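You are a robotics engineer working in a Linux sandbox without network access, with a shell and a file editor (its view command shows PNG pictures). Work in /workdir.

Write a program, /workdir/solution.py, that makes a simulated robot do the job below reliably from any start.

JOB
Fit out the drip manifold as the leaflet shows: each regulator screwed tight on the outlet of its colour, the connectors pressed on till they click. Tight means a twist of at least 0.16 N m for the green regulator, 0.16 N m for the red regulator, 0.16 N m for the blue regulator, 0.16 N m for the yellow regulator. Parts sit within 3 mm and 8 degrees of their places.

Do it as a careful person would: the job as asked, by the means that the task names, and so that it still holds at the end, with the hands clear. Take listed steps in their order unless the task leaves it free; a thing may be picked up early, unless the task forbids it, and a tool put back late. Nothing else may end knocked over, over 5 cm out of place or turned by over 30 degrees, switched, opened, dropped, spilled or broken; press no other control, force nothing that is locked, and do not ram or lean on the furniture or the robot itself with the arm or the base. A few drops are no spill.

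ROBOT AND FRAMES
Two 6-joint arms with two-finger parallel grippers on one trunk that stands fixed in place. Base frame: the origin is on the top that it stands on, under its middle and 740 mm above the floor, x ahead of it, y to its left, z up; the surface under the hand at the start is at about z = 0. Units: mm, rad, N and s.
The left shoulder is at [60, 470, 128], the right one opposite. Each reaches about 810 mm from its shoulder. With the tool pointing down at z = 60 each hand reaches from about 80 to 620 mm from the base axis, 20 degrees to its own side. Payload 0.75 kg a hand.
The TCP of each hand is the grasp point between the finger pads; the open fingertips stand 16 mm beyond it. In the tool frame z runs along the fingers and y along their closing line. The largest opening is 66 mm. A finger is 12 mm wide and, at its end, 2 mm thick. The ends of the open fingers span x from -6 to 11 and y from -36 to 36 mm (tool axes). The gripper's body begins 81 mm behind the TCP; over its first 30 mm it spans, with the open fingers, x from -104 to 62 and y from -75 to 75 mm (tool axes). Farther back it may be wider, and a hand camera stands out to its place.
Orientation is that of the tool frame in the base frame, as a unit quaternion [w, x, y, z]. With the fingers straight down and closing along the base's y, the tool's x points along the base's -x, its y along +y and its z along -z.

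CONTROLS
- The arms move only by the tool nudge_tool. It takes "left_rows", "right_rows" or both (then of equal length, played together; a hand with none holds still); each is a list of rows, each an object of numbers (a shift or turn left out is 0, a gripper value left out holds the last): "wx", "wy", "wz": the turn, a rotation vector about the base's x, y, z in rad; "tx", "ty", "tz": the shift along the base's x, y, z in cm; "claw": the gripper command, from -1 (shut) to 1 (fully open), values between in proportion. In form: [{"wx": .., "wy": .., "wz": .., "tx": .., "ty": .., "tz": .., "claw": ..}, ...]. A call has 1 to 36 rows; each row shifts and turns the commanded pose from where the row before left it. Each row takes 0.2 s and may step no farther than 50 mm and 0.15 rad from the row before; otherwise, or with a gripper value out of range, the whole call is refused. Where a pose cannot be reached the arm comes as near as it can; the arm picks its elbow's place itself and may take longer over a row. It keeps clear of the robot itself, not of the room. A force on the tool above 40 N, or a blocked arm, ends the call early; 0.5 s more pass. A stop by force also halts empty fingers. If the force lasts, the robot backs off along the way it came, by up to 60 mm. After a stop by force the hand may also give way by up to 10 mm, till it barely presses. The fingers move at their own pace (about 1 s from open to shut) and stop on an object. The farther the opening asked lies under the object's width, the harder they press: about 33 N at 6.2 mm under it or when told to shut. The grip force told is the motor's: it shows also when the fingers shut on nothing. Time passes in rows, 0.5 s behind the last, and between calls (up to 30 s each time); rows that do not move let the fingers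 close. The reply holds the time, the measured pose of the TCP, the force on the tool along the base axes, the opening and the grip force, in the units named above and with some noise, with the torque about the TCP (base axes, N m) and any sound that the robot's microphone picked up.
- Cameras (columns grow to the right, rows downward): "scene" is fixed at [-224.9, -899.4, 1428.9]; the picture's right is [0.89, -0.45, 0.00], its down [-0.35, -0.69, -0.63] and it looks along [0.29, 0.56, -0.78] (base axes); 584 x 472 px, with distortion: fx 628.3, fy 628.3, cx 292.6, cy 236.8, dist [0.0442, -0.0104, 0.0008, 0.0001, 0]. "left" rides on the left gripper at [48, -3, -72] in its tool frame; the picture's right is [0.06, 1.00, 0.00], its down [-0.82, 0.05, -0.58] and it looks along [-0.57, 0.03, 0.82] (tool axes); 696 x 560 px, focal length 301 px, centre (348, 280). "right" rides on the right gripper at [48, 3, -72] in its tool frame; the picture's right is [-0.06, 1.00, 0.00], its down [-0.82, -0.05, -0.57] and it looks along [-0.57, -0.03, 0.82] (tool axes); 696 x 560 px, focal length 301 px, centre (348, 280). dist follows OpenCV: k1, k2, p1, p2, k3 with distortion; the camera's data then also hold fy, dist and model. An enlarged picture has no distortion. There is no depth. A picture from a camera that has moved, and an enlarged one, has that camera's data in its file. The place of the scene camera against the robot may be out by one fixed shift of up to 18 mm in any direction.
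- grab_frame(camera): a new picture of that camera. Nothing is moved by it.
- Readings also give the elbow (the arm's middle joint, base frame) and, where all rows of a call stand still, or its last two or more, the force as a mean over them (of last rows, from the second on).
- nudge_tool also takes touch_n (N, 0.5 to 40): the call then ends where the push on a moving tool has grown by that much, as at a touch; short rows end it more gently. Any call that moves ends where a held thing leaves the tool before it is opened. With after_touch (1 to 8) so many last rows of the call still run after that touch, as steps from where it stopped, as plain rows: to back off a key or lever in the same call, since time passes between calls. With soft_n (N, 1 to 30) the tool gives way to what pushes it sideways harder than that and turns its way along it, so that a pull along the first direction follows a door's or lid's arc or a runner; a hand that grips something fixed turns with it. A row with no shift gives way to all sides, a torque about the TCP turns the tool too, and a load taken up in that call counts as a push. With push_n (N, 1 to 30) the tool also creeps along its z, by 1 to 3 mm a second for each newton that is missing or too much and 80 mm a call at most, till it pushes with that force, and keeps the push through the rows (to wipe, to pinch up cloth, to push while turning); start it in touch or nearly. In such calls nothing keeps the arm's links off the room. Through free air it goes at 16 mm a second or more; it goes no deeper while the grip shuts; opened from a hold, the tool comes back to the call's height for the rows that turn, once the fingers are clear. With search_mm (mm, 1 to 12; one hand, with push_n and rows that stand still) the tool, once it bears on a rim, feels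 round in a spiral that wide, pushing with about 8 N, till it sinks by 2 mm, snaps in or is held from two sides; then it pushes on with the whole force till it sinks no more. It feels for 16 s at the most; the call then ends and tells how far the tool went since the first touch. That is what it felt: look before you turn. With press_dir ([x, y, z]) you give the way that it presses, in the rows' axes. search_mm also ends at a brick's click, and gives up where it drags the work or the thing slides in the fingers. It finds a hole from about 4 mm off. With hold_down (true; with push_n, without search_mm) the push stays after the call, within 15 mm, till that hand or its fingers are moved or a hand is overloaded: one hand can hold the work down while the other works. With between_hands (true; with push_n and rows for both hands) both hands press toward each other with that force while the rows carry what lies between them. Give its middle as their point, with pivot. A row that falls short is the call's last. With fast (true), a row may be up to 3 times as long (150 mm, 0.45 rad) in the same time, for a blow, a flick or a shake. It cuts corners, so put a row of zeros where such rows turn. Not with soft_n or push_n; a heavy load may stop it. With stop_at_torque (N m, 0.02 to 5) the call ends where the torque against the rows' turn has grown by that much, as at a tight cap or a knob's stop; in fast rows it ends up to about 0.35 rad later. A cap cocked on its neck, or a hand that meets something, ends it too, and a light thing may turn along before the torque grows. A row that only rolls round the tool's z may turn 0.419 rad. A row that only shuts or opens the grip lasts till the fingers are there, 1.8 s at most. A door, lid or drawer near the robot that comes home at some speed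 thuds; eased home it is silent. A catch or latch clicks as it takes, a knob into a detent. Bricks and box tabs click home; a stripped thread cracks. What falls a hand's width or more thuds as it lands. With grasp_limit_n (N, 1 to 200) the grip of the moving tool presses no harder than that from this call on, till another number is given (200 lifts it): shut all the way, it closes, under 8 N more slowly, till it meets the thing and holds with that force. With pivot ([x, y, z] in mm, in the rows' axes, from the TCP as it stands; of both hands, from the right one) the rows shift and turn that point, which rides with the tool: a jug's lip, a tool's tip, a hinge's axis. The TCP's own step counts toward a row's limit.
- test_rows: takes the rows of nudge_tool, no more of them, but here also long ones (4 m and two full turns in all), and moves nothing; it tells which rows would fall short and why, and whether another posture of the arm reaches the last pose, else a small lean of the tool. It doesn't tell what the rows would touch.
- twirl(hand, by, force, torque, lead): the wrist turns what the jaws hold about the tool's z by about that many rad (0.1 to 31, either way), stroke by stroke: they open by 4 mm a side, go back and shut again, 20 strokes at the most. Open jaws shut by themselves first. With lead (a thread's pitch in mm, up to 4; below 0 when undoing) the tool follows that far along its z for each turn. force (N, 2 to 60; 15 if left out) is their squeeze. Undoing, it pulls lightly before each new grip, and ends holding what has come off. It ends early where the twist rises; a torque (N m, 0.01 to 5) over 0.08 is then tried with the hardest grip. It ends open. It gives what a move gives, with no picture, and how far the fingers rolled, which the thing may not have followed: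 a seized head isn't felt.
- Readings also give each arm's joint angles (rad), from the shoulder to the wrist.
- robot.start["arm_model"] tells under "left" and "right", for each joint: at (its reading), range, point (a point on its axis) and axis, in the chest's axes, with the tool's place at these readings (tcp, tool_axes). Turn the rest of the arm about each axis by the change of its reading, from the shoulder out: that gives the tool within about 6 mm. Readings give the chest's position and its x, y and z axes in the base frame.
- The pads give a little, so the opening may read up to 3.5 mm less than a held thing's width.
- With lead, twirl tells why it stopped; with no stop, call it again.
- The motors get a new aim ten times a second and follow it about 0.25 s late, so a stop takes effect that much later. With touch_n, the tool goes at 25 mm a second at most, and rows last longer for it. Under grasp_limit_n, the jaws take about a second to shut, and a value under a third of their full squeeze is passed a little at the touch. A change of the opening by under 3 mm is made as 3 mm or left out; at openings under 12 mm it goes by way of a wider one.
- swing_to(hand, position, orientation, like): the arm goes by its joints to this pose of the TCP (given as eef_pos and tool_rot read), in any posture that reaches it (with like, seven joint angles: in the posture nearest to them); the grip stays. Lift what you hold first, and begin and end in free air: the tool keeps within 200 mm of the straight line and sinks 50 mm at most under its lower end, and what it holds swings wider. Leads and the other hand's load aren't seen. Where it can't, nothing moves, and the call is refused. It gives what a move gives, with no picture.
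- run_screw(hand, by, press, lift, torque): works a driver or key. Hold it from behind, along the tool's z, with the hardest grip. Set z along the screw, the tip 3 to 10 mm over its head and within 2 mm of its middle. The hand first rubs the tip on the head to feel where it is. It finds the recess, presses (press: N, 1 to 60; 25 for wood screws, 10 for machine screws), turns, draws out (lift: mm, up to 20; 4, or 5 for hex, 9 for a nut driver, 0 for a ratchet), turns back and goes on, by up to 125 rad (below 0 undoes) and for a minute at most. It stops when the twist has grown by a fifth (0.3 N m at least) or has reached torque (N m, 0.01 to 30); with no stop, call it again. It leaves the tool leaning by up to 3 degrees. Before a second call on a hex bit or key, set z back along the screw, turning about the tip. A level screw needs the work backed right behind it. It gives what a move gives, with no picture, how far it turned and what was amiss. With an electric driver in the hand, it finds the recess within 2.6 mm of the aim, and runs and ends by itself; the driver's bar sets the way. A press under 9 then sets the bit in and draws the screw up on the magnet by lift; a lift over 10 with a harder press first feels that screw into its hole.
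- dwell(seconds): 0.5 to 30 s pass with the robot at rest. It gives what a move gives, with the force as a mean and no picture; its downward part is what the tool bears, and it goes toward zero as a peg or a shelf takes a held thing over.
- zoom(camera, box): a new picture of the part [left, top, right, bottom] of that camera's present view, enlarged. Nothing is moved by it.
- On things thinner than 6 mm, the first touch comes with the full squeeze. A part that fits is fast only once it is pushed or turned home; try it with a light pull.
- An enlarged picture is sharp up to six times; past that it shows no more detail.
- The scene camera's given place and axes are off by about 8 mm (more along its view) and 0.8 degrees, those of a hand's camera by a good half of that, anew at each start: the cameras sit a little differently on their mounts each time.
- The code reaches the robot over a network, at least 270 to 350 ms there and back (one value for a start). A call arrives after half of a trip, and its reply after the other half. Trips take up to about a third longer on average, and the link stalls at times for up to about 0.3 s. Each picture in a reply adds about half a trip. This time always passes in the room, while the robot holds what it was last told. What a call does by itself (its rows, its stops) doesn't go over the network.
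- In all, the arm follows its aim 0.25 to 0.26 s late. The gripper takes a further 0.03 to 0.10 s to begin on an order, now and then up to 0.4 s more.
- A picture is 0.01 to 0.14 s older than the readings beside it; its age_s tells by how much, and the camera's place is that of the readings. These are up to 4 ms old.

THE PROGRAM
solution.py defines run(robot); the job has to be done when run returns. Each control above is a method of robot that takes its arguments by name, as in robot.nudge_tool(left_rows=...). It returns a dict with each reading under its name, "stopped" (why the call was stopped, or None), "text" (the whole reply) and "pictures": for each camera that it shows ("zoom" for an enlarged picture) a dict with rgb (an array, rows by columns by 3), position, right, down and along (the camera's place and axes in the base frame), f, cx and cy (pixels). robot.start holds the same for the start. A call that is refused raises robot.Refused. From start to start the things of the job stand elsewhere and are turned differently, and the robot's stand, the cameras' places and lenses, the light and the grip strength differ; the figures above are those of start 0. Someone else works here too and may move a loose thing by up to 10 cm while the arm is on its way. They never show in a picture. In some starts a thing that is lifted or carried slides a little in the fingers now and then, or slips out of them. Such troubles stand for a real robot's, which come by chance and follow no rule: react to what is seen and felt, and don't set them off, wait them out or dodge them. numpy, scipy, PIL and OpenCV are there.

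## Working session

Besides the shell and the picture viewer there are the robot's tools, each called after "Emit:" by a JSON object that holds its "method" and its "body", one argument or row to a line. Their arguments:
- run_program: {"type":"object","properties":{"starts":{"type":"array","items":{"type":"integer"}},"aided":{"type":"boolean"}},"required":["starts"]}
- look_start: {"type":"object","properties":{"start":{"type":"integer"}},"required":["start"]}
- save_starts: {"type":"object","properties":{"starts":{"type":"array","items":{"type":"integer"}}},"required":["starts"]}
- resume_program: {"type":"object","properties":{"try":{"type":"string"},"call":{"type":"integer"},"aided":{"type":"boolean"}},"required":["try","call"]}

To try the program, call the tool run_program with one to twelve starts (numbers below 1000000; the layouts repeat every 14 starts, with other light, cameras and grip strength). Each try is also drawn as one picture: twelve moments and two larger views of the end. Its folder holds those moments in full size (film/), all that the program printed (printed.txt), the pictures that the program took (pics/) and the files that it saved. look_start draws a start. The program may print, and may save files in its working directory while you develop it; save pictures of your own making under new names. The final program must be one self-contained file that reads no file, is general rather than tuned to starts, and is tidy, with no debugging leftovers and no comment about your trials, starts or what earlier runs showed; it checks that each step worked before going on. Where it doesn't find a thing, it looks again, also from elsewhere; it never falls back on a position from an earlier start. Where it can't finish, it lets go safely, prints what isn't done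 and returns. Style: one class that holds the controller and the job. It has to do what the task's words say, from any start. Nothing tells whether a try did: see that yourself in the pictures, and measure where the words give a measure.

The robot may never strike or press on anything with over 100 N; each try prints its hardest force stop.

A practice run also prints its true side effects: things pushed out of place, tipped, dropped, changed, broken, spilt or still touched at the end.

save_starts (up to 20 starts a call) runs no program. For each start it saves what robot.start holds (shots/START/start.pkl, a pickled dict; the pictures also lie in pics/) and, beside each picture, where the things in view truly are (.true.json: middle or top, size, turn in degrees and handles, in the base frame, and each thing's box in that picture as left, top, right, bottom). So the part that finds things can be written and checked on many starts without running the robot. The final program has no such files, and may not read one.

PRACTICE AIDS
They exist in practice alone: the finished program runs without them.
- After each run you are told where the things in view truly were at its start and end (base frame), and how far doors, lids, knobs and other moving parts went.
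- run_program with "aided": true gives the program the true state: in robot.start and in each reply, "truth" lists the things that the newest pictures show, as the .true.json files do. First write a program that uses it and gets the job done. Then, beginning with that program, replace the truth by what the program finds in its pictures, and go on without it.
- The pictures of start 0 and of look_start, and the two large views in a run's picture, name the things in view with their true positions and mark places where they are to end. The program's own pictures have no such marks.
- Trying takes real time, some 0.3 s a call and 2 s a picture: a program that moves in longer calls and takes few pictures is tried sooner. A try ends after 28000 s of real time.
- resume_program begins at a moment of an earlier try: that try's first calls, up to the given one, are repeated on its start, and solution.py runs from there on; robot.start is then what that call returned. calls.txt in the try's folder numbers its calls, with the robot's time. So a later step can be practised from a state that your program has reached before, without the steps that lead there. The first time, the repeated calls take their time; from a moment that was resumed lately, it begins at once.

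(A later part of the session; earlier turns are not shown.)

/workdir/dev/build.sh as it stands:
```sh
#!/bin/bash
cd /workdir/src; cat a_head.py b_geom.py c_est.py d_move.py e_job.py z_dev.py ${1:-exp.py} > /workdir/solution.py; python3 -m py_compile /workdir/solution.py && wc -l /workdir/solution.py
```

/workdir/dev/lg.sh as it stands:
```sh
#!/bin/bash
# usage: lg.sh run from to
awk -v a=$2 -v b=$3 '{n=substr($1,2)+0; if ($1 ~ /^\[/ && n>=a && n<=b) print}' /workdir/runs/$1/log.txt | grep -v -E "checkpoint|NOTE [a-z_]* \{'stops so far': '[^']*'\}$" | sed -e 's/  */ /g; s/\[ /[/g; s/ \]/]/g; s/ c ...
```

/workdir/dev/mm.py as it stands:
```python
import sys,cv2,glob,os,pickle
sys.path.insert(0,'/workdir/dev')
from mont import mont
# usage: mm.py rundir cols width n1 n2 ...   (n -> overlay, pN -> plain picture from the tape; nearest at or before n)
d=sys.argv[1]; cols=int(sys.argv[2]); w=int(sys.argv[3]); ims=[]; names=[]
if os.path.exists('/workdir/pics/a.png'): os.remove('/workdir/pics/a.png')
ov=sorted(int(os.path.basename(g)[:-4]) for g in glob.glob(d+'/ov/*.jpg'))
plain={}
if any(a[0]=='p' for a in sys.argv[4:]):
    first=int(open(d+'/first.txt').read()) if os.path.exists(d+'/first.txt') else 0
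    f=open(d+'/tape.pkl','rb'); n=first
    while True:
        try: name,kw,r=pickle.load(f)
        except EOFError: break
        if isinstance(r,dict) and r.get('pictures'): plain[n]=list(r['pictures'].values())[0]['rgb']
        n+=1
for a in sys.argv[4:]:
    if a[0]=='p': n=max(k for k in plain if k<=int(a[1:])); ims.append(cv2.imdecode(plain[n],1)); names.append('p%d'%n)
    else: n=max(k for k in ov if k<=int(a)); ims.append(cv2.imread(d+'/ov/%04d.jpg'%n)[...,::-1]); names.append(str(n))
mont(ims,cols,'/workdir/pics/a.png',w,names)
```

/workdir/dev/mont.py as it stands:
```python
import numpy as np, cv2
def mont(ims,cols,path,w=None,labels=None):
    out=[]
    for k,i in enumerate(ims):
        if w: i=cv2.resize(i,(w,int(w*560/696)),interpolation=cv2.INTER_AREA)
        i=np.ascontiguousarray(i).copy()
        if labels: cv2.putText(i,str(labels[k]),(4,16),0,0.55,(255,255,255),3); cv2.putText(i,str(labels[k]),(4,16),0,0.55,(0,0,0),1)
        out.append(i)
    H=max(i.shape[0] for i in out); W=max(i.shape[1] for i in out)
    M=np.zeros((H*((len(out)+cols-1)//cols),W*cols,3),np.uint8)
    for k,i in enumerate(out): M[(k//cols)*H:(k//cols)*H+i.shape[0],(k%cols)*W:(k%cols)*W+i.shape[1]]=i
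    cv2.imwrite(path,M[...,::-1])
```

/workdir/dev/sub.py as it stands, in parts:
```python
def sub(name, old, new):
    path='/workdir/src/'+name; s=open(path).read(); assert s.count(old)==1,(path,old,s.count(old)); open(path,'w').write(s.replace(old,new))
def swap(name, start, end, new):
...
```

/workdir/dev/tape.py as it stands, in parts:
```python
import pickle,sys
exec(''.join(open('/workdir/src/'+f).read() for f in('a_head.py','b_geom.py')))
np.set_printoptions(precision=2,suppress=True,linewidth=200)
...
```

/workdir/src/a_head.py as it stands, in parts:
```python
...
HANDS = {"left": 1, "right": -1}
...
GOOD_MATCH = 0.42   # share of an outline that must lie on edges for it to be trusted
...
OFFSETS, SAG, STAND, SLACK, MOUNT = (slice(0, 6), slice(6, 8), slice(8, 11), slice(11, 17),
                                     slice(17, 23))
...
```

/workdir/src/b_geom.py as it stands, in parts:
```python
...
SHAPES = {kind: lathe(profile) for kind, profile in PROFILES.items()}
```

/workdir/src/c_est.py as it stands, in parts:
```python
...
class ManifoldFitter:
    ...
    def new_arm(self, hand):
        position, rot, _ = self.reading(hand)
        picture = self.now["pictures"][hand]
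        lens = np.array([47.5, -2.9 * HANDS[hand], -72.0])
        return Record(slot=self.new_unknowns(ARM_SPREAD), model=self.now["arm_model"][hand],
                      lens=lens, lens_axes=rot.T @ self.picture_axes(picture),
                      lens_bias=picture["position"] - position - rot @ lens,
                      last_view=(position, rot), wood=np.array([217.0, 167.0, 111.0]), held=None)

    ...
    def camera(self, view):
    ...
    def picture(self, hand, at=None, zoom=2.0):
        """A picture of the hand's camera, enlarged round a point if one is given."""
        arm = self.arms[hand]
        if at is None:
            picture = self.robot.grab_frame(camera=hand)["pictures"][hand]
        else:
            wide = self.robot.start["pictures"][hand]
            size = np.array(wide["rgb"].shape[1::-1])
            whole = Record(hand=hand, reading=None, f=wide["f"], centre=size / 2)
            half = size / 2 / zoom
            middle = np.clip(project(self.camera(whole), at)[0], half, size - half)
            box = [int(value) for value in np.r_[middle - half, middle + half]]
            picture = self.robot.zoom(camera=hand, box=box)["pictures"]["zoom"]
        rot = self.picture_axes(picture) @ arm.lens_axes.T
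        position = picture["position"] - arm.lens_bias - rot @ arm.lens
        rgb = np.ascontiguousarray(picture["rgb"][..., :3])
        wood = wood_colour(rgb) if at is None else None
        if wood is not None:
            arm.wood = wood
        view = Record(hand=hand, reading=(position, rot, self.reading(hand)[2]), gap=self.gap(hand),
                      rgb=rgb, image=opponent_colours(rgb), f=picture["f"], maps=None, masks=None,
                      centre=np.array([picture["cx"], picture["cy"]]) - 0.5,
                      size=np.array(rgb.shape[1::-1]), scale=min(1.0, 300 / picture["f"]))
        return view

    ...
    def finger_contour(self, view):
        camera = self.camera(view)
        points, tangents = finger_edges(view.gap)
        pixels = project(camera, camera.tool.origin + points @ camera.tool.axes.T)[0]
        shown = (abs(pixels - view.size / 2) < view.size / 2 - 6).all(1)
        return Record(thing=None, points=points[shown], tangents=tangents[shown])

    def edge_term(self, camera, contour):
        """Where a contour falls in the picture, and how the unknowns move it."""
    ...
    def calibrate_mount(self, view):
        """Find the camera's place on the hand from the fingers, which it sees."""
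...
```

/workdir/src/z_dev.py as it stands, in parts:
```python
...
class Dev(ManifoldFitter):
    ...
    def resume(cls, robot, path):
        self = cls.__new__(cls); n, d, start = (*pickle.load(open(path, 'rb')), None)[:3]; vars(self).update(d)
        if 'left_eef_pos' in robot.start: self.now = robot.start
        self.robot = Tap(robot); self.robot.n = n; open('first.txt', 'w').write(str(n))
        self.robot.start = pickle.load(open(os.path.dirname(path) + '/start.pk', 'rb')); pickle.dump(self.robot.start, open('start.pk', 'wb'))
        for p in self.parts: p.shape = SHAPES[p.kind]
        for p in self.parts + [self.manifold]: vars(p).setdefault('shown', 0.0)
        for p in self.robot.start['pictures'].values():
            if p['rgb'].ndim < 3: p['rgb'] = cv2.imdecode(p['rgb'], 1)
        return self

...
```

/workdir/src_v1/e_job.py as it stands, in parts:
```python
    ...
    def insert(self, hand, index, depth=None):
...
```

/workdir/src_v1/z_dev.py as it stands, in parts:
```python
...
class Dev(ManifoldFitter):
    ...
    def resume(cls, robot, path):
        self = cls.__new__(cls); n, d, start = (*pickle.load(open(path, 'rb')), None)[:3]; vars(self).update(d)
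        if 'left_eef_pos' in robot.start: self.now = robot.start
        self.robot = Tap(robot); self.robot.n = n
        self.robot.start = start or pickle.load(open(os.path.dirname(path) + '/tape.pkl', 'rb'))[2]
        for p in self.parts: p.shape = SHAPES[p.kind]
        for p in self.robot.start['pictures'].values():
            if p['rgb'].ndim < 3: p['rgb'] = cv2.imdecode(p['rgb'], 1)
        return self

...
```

View /workdir/pics/a.png

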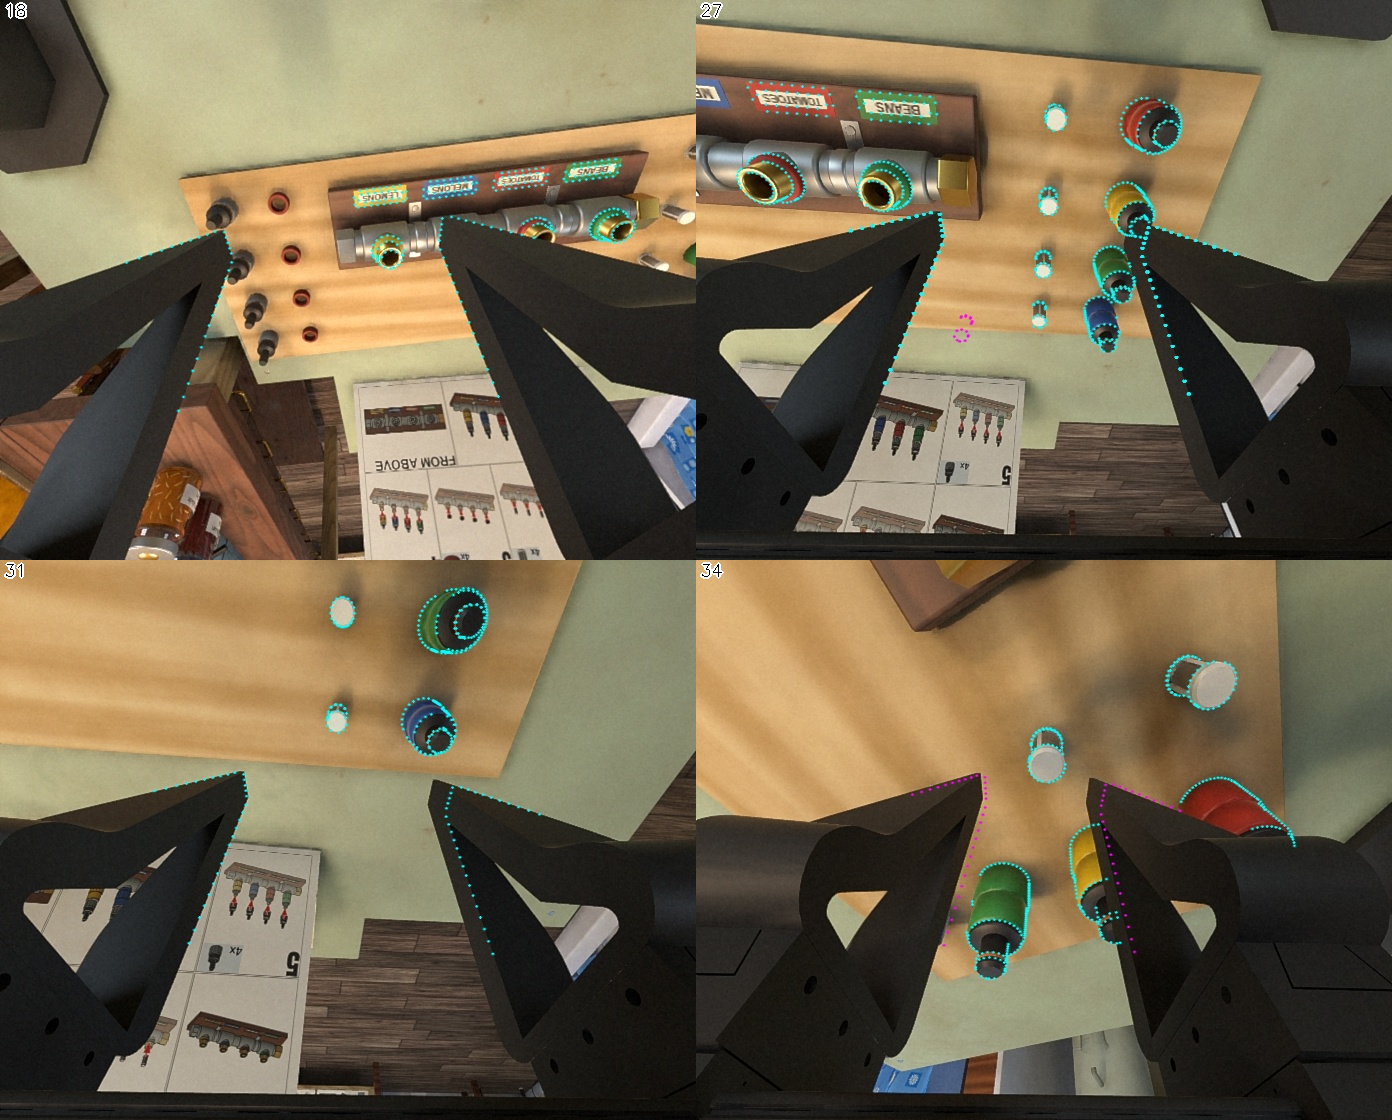

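```bash
cd /workdir; ls shots 2>/dev/null | tr '\n' ' '; cat > dev/off.py <<'E'
"""Offline access: load the controller's code and replay pictures from a tape."""
import pickle, os, sys
sys.path.insert(0, '/workdir/dev')
os.makedirs('/tmp/off', exist_ok=True); os.chdir('/tmp/off')
exec(''.join(open('/workdir/src/' + f).read() for f in ('a_head.py', 'b_geom.py', 'c_est.py', 'd_move.py', 'e_job.py', 'z_dev.py')))
from mont import mont
def tape(d, upto=10**9):
    d = d if d.startswith('/') else '/workdir/runs/' + d
    n = int(open(d + '/first.txt').read()) if os.path.exists(d + '/first.txt') else 0
    f = open(d + '/tape.pkl', 'rb'); out = {}
    while n <= upto:
        try: out[n] = pickle.load(f)
        except EOFError: break
        n += 1
    return out
def decoded(r):
    r = dict(r); r['pictures'] = {k: {**v, 'rgb': cv2.imdecode(v['rgb'], 1) if v['rgb'].ndim < 3 else v['rgb']} for k, v in r.get('pictures', {}).items()}
    return r
class Fake:
    def __init__(self, start): self.start = start; self.n = 0; self.reply = None
    def grab_frame(self, **k): return self.reply
    zoom = grab_frame
class Off(Dev):
    OVERLAY = False
    def __init__(self, start): ManifoldFitter.__init__(self, Fake(start))
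    def log(self, *a):
        if getattr(self, 'verbose', 0): print(*a)
    def view(self, T, n):
        name, kw, r = T[n]
        self.now = next(T[k][2] for k in range(n, -1, -1) if k in T and isinstance(T[k][2], dict) and 'left_eef_pos' in T[k][2])
        self.robot.reply = decoded(r); self.robot.n = n
        return self.picture(kw['camera'], None if name == 'grab_frame' else np.array([280., 0, 60]))
    def draw(self, view, contours, im=None):
        cam = self.camera(view); im = view.rgb.copy() if im is None else im
        for c in contours:
            for u in self.edge_term(cam, c).pixels:
                cv2.circle(im, tuple(np.round(u * 16).astype(int)), 10, (0, 255, 255) if getattr(c, 'match', 1) > GOOD_MATCH else (255, 0, 255), -1, cv2.LINE_AA, 4)
        return im
def load(run, name):
    import glob
    path = glob.glob('/workdir/runs/%s/%s.ck' % (run, name))[0]
    f = Off.__new__(Off); n, d = pickle.load(open(path, 'rb'))[:2]; vars(f).update(d)
    f.robot = Fake(pickle.load(open(os.path.dirname(path) + '/start.pk', 'rb'))); f.robot.n = n
    for p in f.parts: p.shape = SHAPES[p.kind]
    return f
def pics(T, hand=None):
    return [n for n, (name, kw, r) in T.items() if name in ('grab_frame', 'zoom') and hand in (None, kw['camera'])]
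E
cat > dev/t8.py <<'E'
exec(open('/workdir/dev/off.py').read())
ims=[]
for s in (1,3,5,6,9,10):
    T=tape('011_start%d'%s,40)
    for h in HANDS:
        for n in pics(T,h)[:3]:
            f=Off(decoded(T[0][2])); v=f.view(T,n); ok=f.calibrate_mount(v)
            print(s,h,n,ok,f.state[f.arms[h].slot][MOUNT]*[1,1,1,57,57,57])
            if s==3 and h=='left': ims.append(f.draw(v,[f.finger_contour(v)]))
mont(ims,3,'/workdir/pics/a.png',520)
E
python3 dev/t8.py
```

```text
0 1 10 11 12 13 2 3 4 5 6 7 8 9 1 left 3 True [ 3.72 -3.66 -0.88  0.21  0.02 -0.28]
1 left 5 True [ 3.65 -3.73 -0.91  0.23  0.06 -0.33]
1 left 7 True [ 3.75 -3.7  -0.84  0.2  -0.02 -0.3 ]
1 right 12 True [-1.19  1.87  2.43  0.08  0.12  0.25]
1 right 14 True [-1.23  1.7   2.3  -0.06  0.12  0.22]
1 right 16 True [-1.24  1.86  2.37  0.08  0.17  0.24]
3 left 3 True [-0.77 -1.05 -0.19 -0.34  0.05 -0.53]
3 left 5 True [  2.79   3.25 -10.65  -0.28  -0.     0.74]
3 left 7 True [-0.77 -0.97 -0.24 -0.32  0.06 -0.5 ]
3 right 12 True [-1.22  3.72  4.45 -0.42 -0.16  0.23]
3 right 14 True [-1.3   3.73  4.47 -0.46 -0.12  0.25]
3 right 16 True [-1.28  3.72  4.47 -0.44 -0.13  0.23]
5 left 3 True [-2.99 -4.57 -3.33  0.22 -0.09 -0.05]
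5 left 5 True [-2.99 -4.48 -3.36  0.26 -0.06 -0.  ]
5 left 7 True [-3.03 -4.55 -3.38  0.22 -0.04 -0.04]
5 right 14 True [-5.02 -4.55  6.07  0.1  -0.18 -0.08]
5 right 16 True [-5.02 -4.63  6.2   0.02 -0.23 -0.1 ]
5 right 18 True [-5.03 -4.52  6.18  0.07 -0.21 -0.06]
6 left 3 True [ 2.1  -1.65 -7.37  0.2   0.35 -0.02]
6 left 5 True [ 2.05 -1.59 -7.44  0.24  0.4  -0.01]
6 left 7 True [ 2.19 -1.63 -7.4   0.19  0.29 -0.02]
6 right 14 True [-3.94 -5.47 -0.8  -0.09 -0.17  0.23]
6 right 16 True [-4.06 -5.42 -0.88 -0.1  -0.06  0.26]
6 right 18 True [-4.08 -5.38 -0.88 -0.06 -0.07  0.26]
9 left 3 True [-2.09 -2.42 -0.07  0.12 -0.02 -0.45]
9 left 5 True [-2.11 -2.38 -0.06  0.16 -0.02 -0.45]
9 left 7 True [-2.11 -2.34 -0.09  0.19 -0.01 -0.45]
9 right 12 True [ 1.25  1.07 -5.05  0.2  -0.08  0.27]
9 right 14 True [ 1.15  0.98 -5.24  0.09 -0.    0.28]
9 right 16 True [ 1.44  1.   -4.99  0.17 -0.25  0.26]
10 left 3 True [-6.64  0.98  6.29 -0.07 -0.05  0.04]
10 left 5 True [-6.65  0.99  6.3  -0.07 -0.05  0.04]
10 left 7 True [-6.63  1.01  6.3  -0.07 -0.07  0.05]
10 right 18 True [ 8.55  5.41 -6.24 -0.07 -0.05  0.27]
10 right 20 True [ 8.15  5.78 -6.55 -0.02  0.18  0.46]
10 right 22 True [ 8.37  5.5  -6.36 -0.01  0.05  0.28]
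```

View /workdir/pics/a.png

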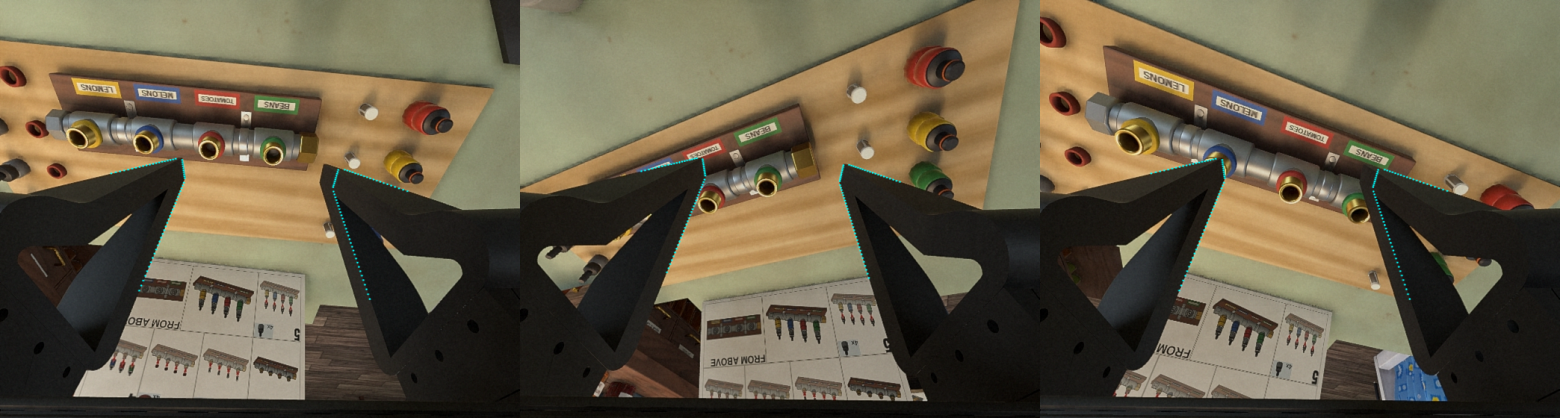

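```bash
cd /workdir; for s in 1 5 6 9 10; do grep -E "grip . 22 " runs/011_start$s/log.txt | awk '{printf "%s%s:%s/%s ", $1,$4,$7,$8}'; echo; done; echo; dev/lg.sh 011_start5 250 335 150 | grep -v -E "glide|try"; echo;  dev/lg.sh 011_start6 196 210 150
```

```text
[187r:15.5/9.2 [201r:22.0/1.4 [225r:22.0/1.6 [252l:21.5/2.2 [279r:21.5/2.3 [305r:17.8/4.0 [321r:22.2/0.6 [347l:22.0/1.0 
[194r:15.6/10.5 [208r:22.1/2.0 [234r:22.0/2.3 [261l:20.3/2.7 [275r:22.1/1.0 [307r:21.7/2.0 
[198r:22.0/0.4 [216r:24.1/0.1 [242r:20.5/2.7 [256r:21.3/2.5 [285l:21.1/2.5 [313r:21.4/1.8 [341r:22.0/1.3 [366l:16.2/10.9 
[250r:21.8/4.2 [278r:22.1/1.5 [304r:22.1/1.3 [332l:23.8/4.4 [360r:22.0/1.7 
[231r:21.8/3.0 [255r:22.2/0.9 [283r:20.7/2.3 [312l:21.5/2.5 [341r:20.7/2.5 

[253 382] fit left col0.95 man0.86 man0.83 man0.98 fin0.98
[255 384] fit left col0.93 fin0.99
[261 394] grip l 22 -> 20.3 2.7
[261 394] MISHAP the fingers don't hold the collar
[262 396] grip l 66 -> 64.7 0.1
[264 401] grip r 66 -> 66.0 0.1
[264 401] PICK right collar red [287.04 -224.13 9.]
[268 408] fit right col0.95 con0.91 con0.92 con0.92 con0.82 fin0.94
[270 410] fit right col0.87 con0.72 fin0.97
[275 419] grip r 22 -> 22.1 1.0
[275 419] picked [2.96 0. 17.44] [-0.05 -0.56]
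[275 419] SET DOWN right [115. 60. 0.]
[279 427] fit right col0.92
[279 427] hold [2.96 -0.02 16.95] [0.14 -0.37] gap 22.1 0.92
[281 430] fit right col0.80
[281 430] hold [2.96 -0.01 16.96] [-0.08 -0.36] gap 22.1 0.80
[285 436] grip r 49 -> 49.1 0.1
[288 439] fit right col0.22 fin1.00
[288 439] PICK left collar red [116.18 60.69 0.]
[293 449] fit left col0.31 man0.85 man0.88 man1.00 fin0.98
[293 449] MISHAP the collar isn't where it was
[294 452] grip l 66 -> 66.0 0.0
[296 455] grip r 66 -> 66.0 0.0
[296 455] PICK right collar red [426.88 -223.71 8.99]
[300 462] fit right col0.97 con0.67 fin1.00
[302 465] fit right col0.95 fin1.00
[307 474] grip r 22 -> 21.7 2.0
[307 474] picked [2.8 -0. 18.51] [0.25 0.05]
[307 474] SET DOWN right [115. 60. 0.]
[311 484] fit right col0.85
[311 484] hold [3.07 -0.09 17.94] [0.89 0.2] gap 21.7 0.85
[313 486] fit right col0.80
[313 486] hold [2.76 -0.09 16.71] [0.91 0.47] gap 22.0 0.80
[326 504] NOTE nudge_tool {'stopped': 'stopped in row 1 (right hand): the force on the tool passed its limit at 46 N (the readings are from after the 
[326 504] grip r 49 -> 45.1 1.3
[328 506] fit right col0.23 fin0.98
[328 506] PICK left collar red [115.84 61.34 0.]
[333 516] fit left col0.20 man0.91 man0.87 fin0.99
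[333 516] MISHAP the collar isn't where it was
[334 519] grip l 66 -> 66.0 0.1

[196 269] glide r [0.21 -0.35 -5.] -> [0.24 -0.68 -0.92] [-0.15 0.05 -0.25] F [0.5, 0.2, 1.5] 
[197 270] glide r [0.24 -0.68 -2.38] -> [0.59 -0.18 -0.64] [0.17 -0.11 -0.23] F [1.0, -0.1, 2.4] 
[198 272] grip r 22 -> 22.0 0.4
[198 272] picked [2.67 0. 17.22] [0.15 -0.2]
[198 272] MOUNT right 2 [276.75 -16.41 69.]
[199 275] glide r [0. 0. 126.26] -> [2.24 1.93 11.43] [1.37 -1.31 -0.13] F [-0.5, -0.2, -3.0] 
[200 277] glide r [-19.16 204.64 8.66] -> [-1.86 0.07 -4.42] [-1.4 -0.76 0.47] F [-2.4, -5.2, -1.9] 
[201 277] fit right str0.74 str0.86 col0.09 man0.95 man0.90 man0.92
[201 277] fit right str0.68 str0.81 col0.10 man0.95 man0.81 man0.91
[201 277] fit right str0.96 str0.81 col0.18 man0.92 man0.79 man0.91
[201 277] hold [2.67 0. 17.22] [0.15 -0.2] gap 22.4 0.18
[201 277] MISHAP the collar isn't in the fingers as it was
[202 280] grip l 66 -> 66.0 0.1
[203 280] fit right str0.60 str0.81 col0.09 man0.95 man0.85 man0.92
[203 280] fit right str0.62 str0.81 col0.09 man0.96 man0.85 man0.92
[203 280] fit right str0.57 str0.81 col0.07 man0.95 man0.85 man0.92
[203 280] hold [2.67 0. 17.22] [0.15 -0.2] gap 22.4 0.07
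[204 282] grip r 66 -> 66.0 0.2
[205 284] glide r [0. 0. 25.33] -> [-0.19 -0.66 0.72] [0. 0.02 -0.27] F [-3.2, -7.4, -2.4] 
[205 284] PICK right collar red [229.95 -217.22 9.]
[206 286] glide r [-49.85 -199.64 -38.04] -> [-0.25 -2.18 -4.1] [-0.04 -1.12 0.52] F [2.7, 2.3, 0.9] 
[207 288] glide r [-0.25 -2.18 -75.94] -> [-1.83 1.07 -5.1] [-0.48 0.56 -0.47] F [1.1, 1.1, 2.1] 
[208 288] fit right str0.83 col0.88 con0.84 con0.75 man0.97 man0.76 fin0.94
[209 290] glide r [-1.56 0.91 -25.25] -> [-0.11 0.4 0.69] [-0.17 0.23 -0.23] F [0.2, 0.9, 2.3] 
[210 290] fit right col0.93 con0.68 fin0.98
```

```bash
cd /workdir; python3 dev/mm.py runs/011_start5 3 520 253 255 268 270 281 283 288 293 300
```

```text
(no output)
```

View /workdir/pics/a.png

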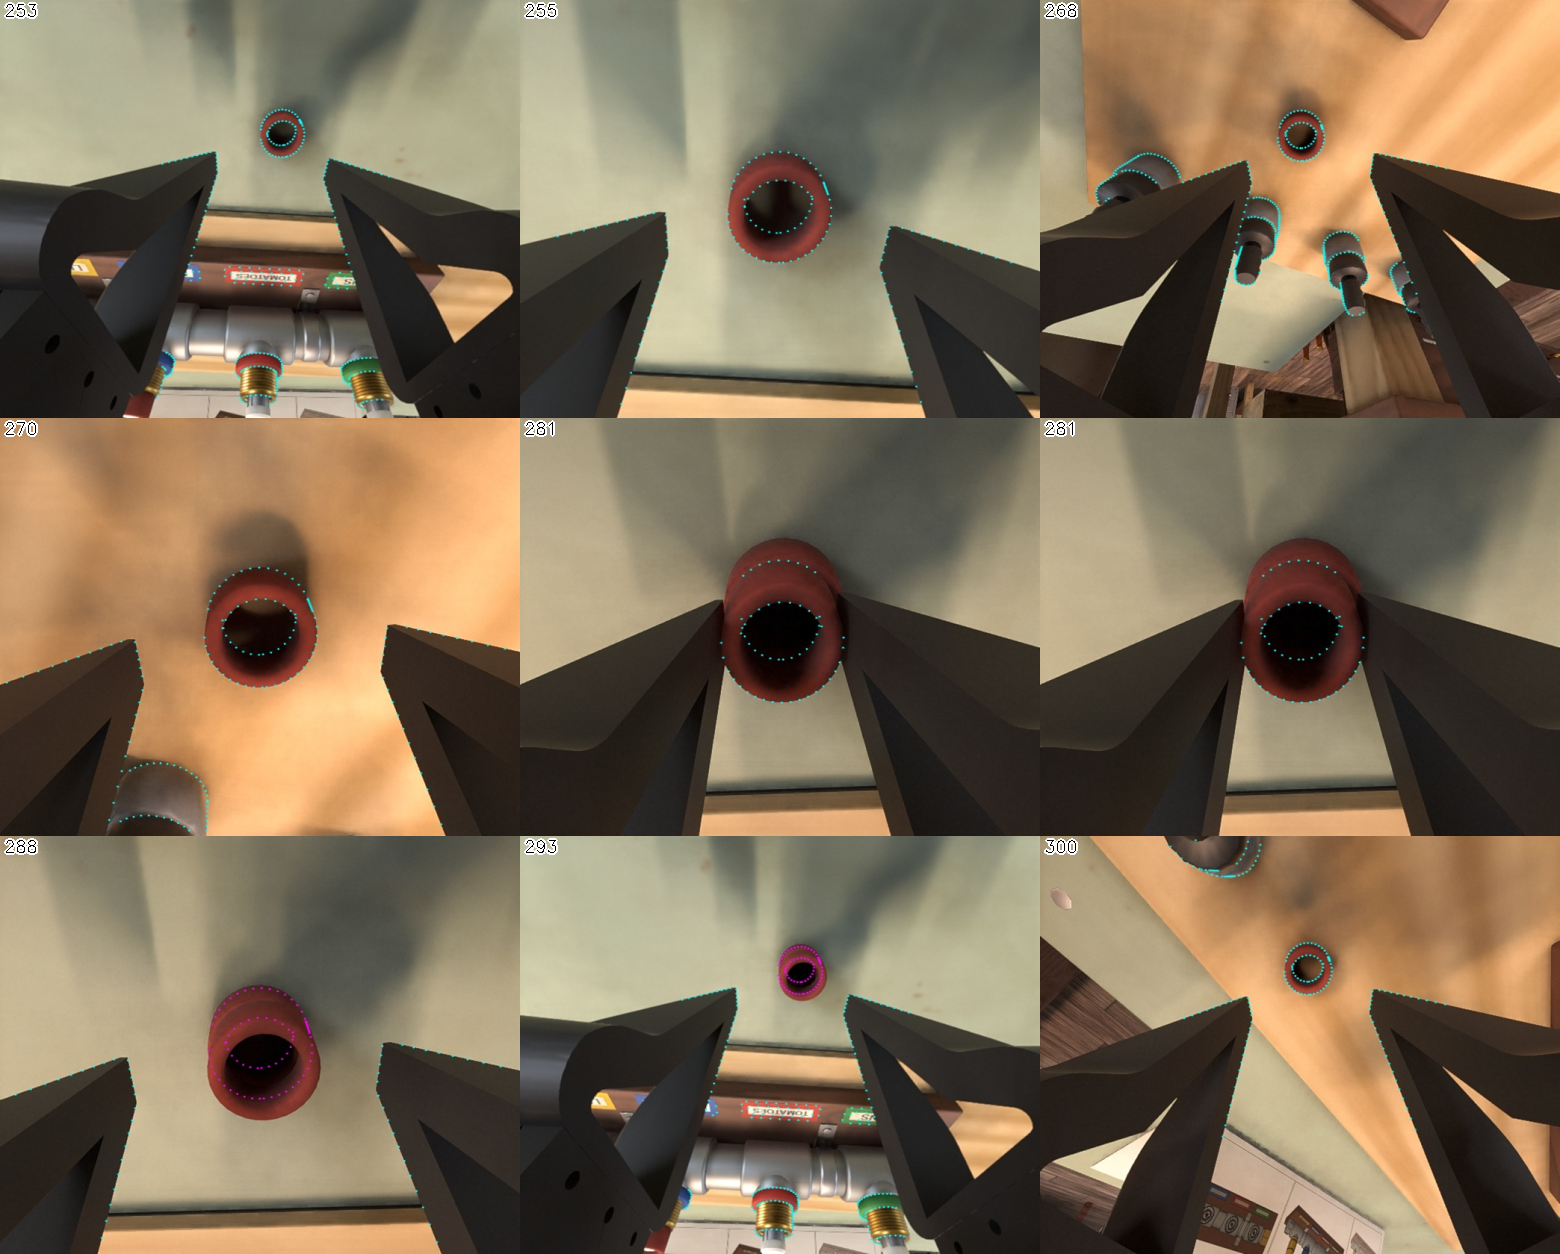

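```bash
cd /workdir; dev/lg.sh 011_start6 522 548 150 | grep -v try; echo; dev/lg.sh 011_start9 428 453 150 | grep -v try; python3 dev/mm.py runs/011_start6 3 520 534 536 543 548 664 666
```

```text
[522 1269] glide l [0.17 -0.05 -3.19] -> [-0.16 0.27 -0.8] [0.07 0.04 0.14] F [1.7, -0.6, 2.0] 
[523 1271] glide l [-0.16 0.27 -3.72] -> [0.23 0.55 -0.83] [0.06 -0.08 0.13] F [1.2, 0.3, 2.1] 
[524 1272] glide l [0.23 0.55 -5.] -> [-0.23 0.17 0.76] [0.03 0.16 -0.14] F [0.2, -0.1, 2.1] 
[525 1273] glide l [-0.23 0.17 -2.15] -> [-0.11 -0.43 0.06] [-0.09 -0.06 -0.15] F [-0.2, 0.0, 1.3] 
[526 1275] grip l 0 -> 32.8 22.8
[526 1275] picked [0.28 0. 41.24] [0.09 0.12]
[526 1275] SET DOWN left [115. -60. 0.]
[527 1277] glide l [0. 0. 119.33] -> [2.68 -1.5 9.65] [-0.69 -1.12 -0.1] F [-0.1, -0.2, -3.6] 
[528 1281] glide l [-172.57 -405.98 -0.35] -> [-1.81 -0.23 0.43] [-0.57 0.98 0.71] F [-0.8, 8.5, -3.3] 
[529 1283] glide l [-1.81 -0.23 -87.92] -> [0.04 0.11 3.31] [-0.36 0.51 -0.43] F [0.5, -5.7, -0.7] 
[530 1283] fit left reg0.86
[530 1283] hold [0.51 0.03 41.67] [0.04 -0.06] gap 32.8 0.86
[531 1285] glide l [0.36 0. -15.14] -> [0.94 -0.08 -1.45] [-0. 0.05 0.] F [0.9, -5.0, 1.3] 
[532 1285] fit left reg0.88
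[532 1285] hold [0.52 0.04 41.67] [0.01 -0.07] gap 32.8 0.88
[533 1287] glide l [0.94 -0.08 -4.78] -> [0.88 1.11 -4.1] [0.45 -0.09 0.1] F [0.4, -3.6, 2.4] 
[534 1288] glide l [0.88 1.11 -4.51] -> [0.93 1.7 -2.43] [0.67 -0.08 0.08] F [-0.5, -4.5, 5.0] 
[535 1290] glide l [0.93 1.7 -3.67] -> [0.83 1.39 -3.17] [0.67 -0.08 0.07] F [0.4, -6.4, 7.5] 
[536 1291] glide l [0.83 1.39 -3.47] -> [0.71 1.29 -3.58] [0.56 -0.08 -0.04] F [-1.8, 2.8, 6.4] 
[537 1292] glide l [0.71 1.29 -3.51] -> [0.55 0.78 -3.08] [0.44 -0.08 -0.04] F [-0.3, -5.5, 7.7] 
[538 1293] glide l [0.55 0.78 -3.34] -> [0.56 0.58 -2.64] [0.33 0.03 -0.03] F [-1.5, -0.7, 10.6] 
[539 1295] glide l [0.56 0.58 -3.06] -> [0.2 0.29 -2.12] [-0.25 0.02 -0.02] F [-2.0, 3.0, 13.4] 
[540 1296] glide l [0.2 0.29 -4.] -> [0.06 0.27 -3.61] [-0.01 0.03 0.2] F [-1.2, -0.9, 19.4] 
[541 1297] grip l 58 -> 57.7 0.0
[542 1299] glide l [0. 0. 79.79] -> [0.03 -2.24 16.85] [-1.72 -0.08 -0.25] F [0.3, 0.6, -2.8] 
[543 1300] glide l [0.03 -2.24 9.85] -> [0.26 0.28 -1.02] [-0.33 -0.18 0.23] F [0.5, -4.1, -1.3] 
[544 1300] fit left reg0.17 fin0.98
[544 1300] PICK right regulator yellow [114.96 -60.25 0.]
[545 1302] glide l [0. 0. 21.98] -> [0.01 1.46 -0.44] [0.46 0.12 0.15] F [0.1, -1.9, -2.1] 
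[546 1306] glide l [108.47 434.88 94.06] -> [-0.37 3.82 -20.13] [2.08 0.12 -0.24] F [2.0, -0.8, 0.6] 
[547 1308] glide r [-116.07 321.21 -112.03] -> [0.94 5.32 4.22] [1.04 0.04 -0.15] F [-0.3, -3.9, -0.7] 
[548 1308] fit right col0.81 reg0.86 reg0.23 man0.93 man0.89 fin0.93
[548 1308] MISHAP the regulator isn't where it was

[428 855] glide l [-0.03 -0.37 -6.74] -> [0.84 -0.63 2.55] [0.04 -0.25 0.07] F [-2.7, 1.1, 0.0] 
[429 856] glide l [0.84 -0.63 -3.03] -> [1.03 -0.53 -0.7] [-0.07 -0.48 0.06] F [-1.9, 0.5, 0.5] 
[430 858] glide l [1.03 -0.53 -12.] -> [-1.4 1.3 -2.02] [0.01 0.11 0.13] F [-0.2, -0.1, 2.0] 
[431 860] glide l [-1.4 1.3 -12.] -> [-0.14 0.87 -0.58] [-0.02 0.23 0.08] F [0.4, 0.1, 2.0] 
[432 861] glide l [-0.14 0.87 -12.] -> [0.61 0.33 0.76] [-0.04 0.25 0.03] F [1.3, -0.6, 2.4] 
[433 863] glide l [0.61 0.33 -5.08] -> [0.34 0.65 -0.13] [0.19 0.14 -0.21] F [-0.8, -0.5, 2.0] 
[434 864] glide l [0.34 0.65 -3.45] -> [1.16 -0.51 0.75] [-0.03 -0.44 -0.22] F [-0.5, -0.4, 1.4] 
[435 865] glide l [1.16 -0.51 -1.77] -> [-1.48 0.28 -0.87] [0.07 0.26 0.11] F [0.7, 0.2, 1.2] 
[436 866] glide l [-1.48 0.28 -1.41] -> [-0.49 -0.2 0.77] [-0.04 0.03 0.11] F [-1.1, 0.3, 1.7] 
[437 867] glide l [-0.49 -0.2 -2.85] -> [-0. -0.49 -1.17] [-0.04 -0.09 0.1] F [0.6, -0.1, 1.7] 
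[438 869] grip l 0 -> 32.8 23.5
[438 869] picked [-0.27 -0. 41.16] [0.12 0.07]
[438 869] SET DOWN left [115. 60. 0.]
[439 871] glide l [0. 0. 111.22] -> [1.71 0.02 15.03] [-0.96 -1.94 0.19] F [0.8, -0.6, -3.3] 
[440 875] glide l [-303.67 -235.87 5.03] -> [-1.49 -1.41 -10.04] [0.05 1.88 0.17] F [-1.0, 5.6, -3.2] 
[441 877] glide l [-1.49 -1.41 -90.28] -> [0.5 2.37 -6.65] [0.76 0.63 -0.39] F [-0.4, -0.8, 1.4] 
[442 877] fit left reg0.82
[442 877] hold [-0.14 0.02 40.96] [-0.01 0.04] gap 32.8 0.82
[443 880] glide l [0.11 2.5 -26.41] -> [-0.75 0.55 -0.67] [0.1 0.12 0.2] F [0.2, 0.3, 1.5] 
[444 880] fit left reg0.76
[444 880] hold [-0.15 0.02 40.95] [0. 0.05] gap 32.8 0.76
[445 882] glide l [-0.76 0.54 -4.47] -> [0.43 -1.4 1.69] [-0.44 -0.45 -0.04] F [0.6, -1.5, 1.4] 
[446 883] glide l [0.43 -1.4 -4.] -> [-0.5 1.08 -3.46] [0.35 -0.19 -0.05] F [-0.3, 0.7, 11.6] 
[447 884] grip l 58 -> 57.8 0.0
[448 886] glide l [0. 0. 66.85] -> [1.57 -3.6 13.95] [-1.7 -0.39 0.11] F [0.5, 0.2, -3.0] 
[449 886] fit left reg0.11 fin0.99
[449 886] PICK right regulator blue [115.36 58.67 0.]
[450 888] glide l [0. 0. 29.95] -> [0.02 1.03 -0.3] [0.01 -0.05 0.25] F [-0.5, 0.2, -3.6] 
[451 891] glide l [115.22 317.22 94.2] -> [-0.1 3.49 -9.65] [1.61 -1.09 -0.41] F [0.0, -0.7, -3.3] 
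[452 894] glide r [-114.24 435.26 -116.59] -> [-1.87 3.58 6.02] [1.11 0.35 -0.09] F [-0.4, -8.1, -1.5] 
[453 894] fit right col0.76 reg0.82 reg0.15 man0.85 man0.88 fin0.95
[453 894] MISHAP the regulator isn't where it was
```

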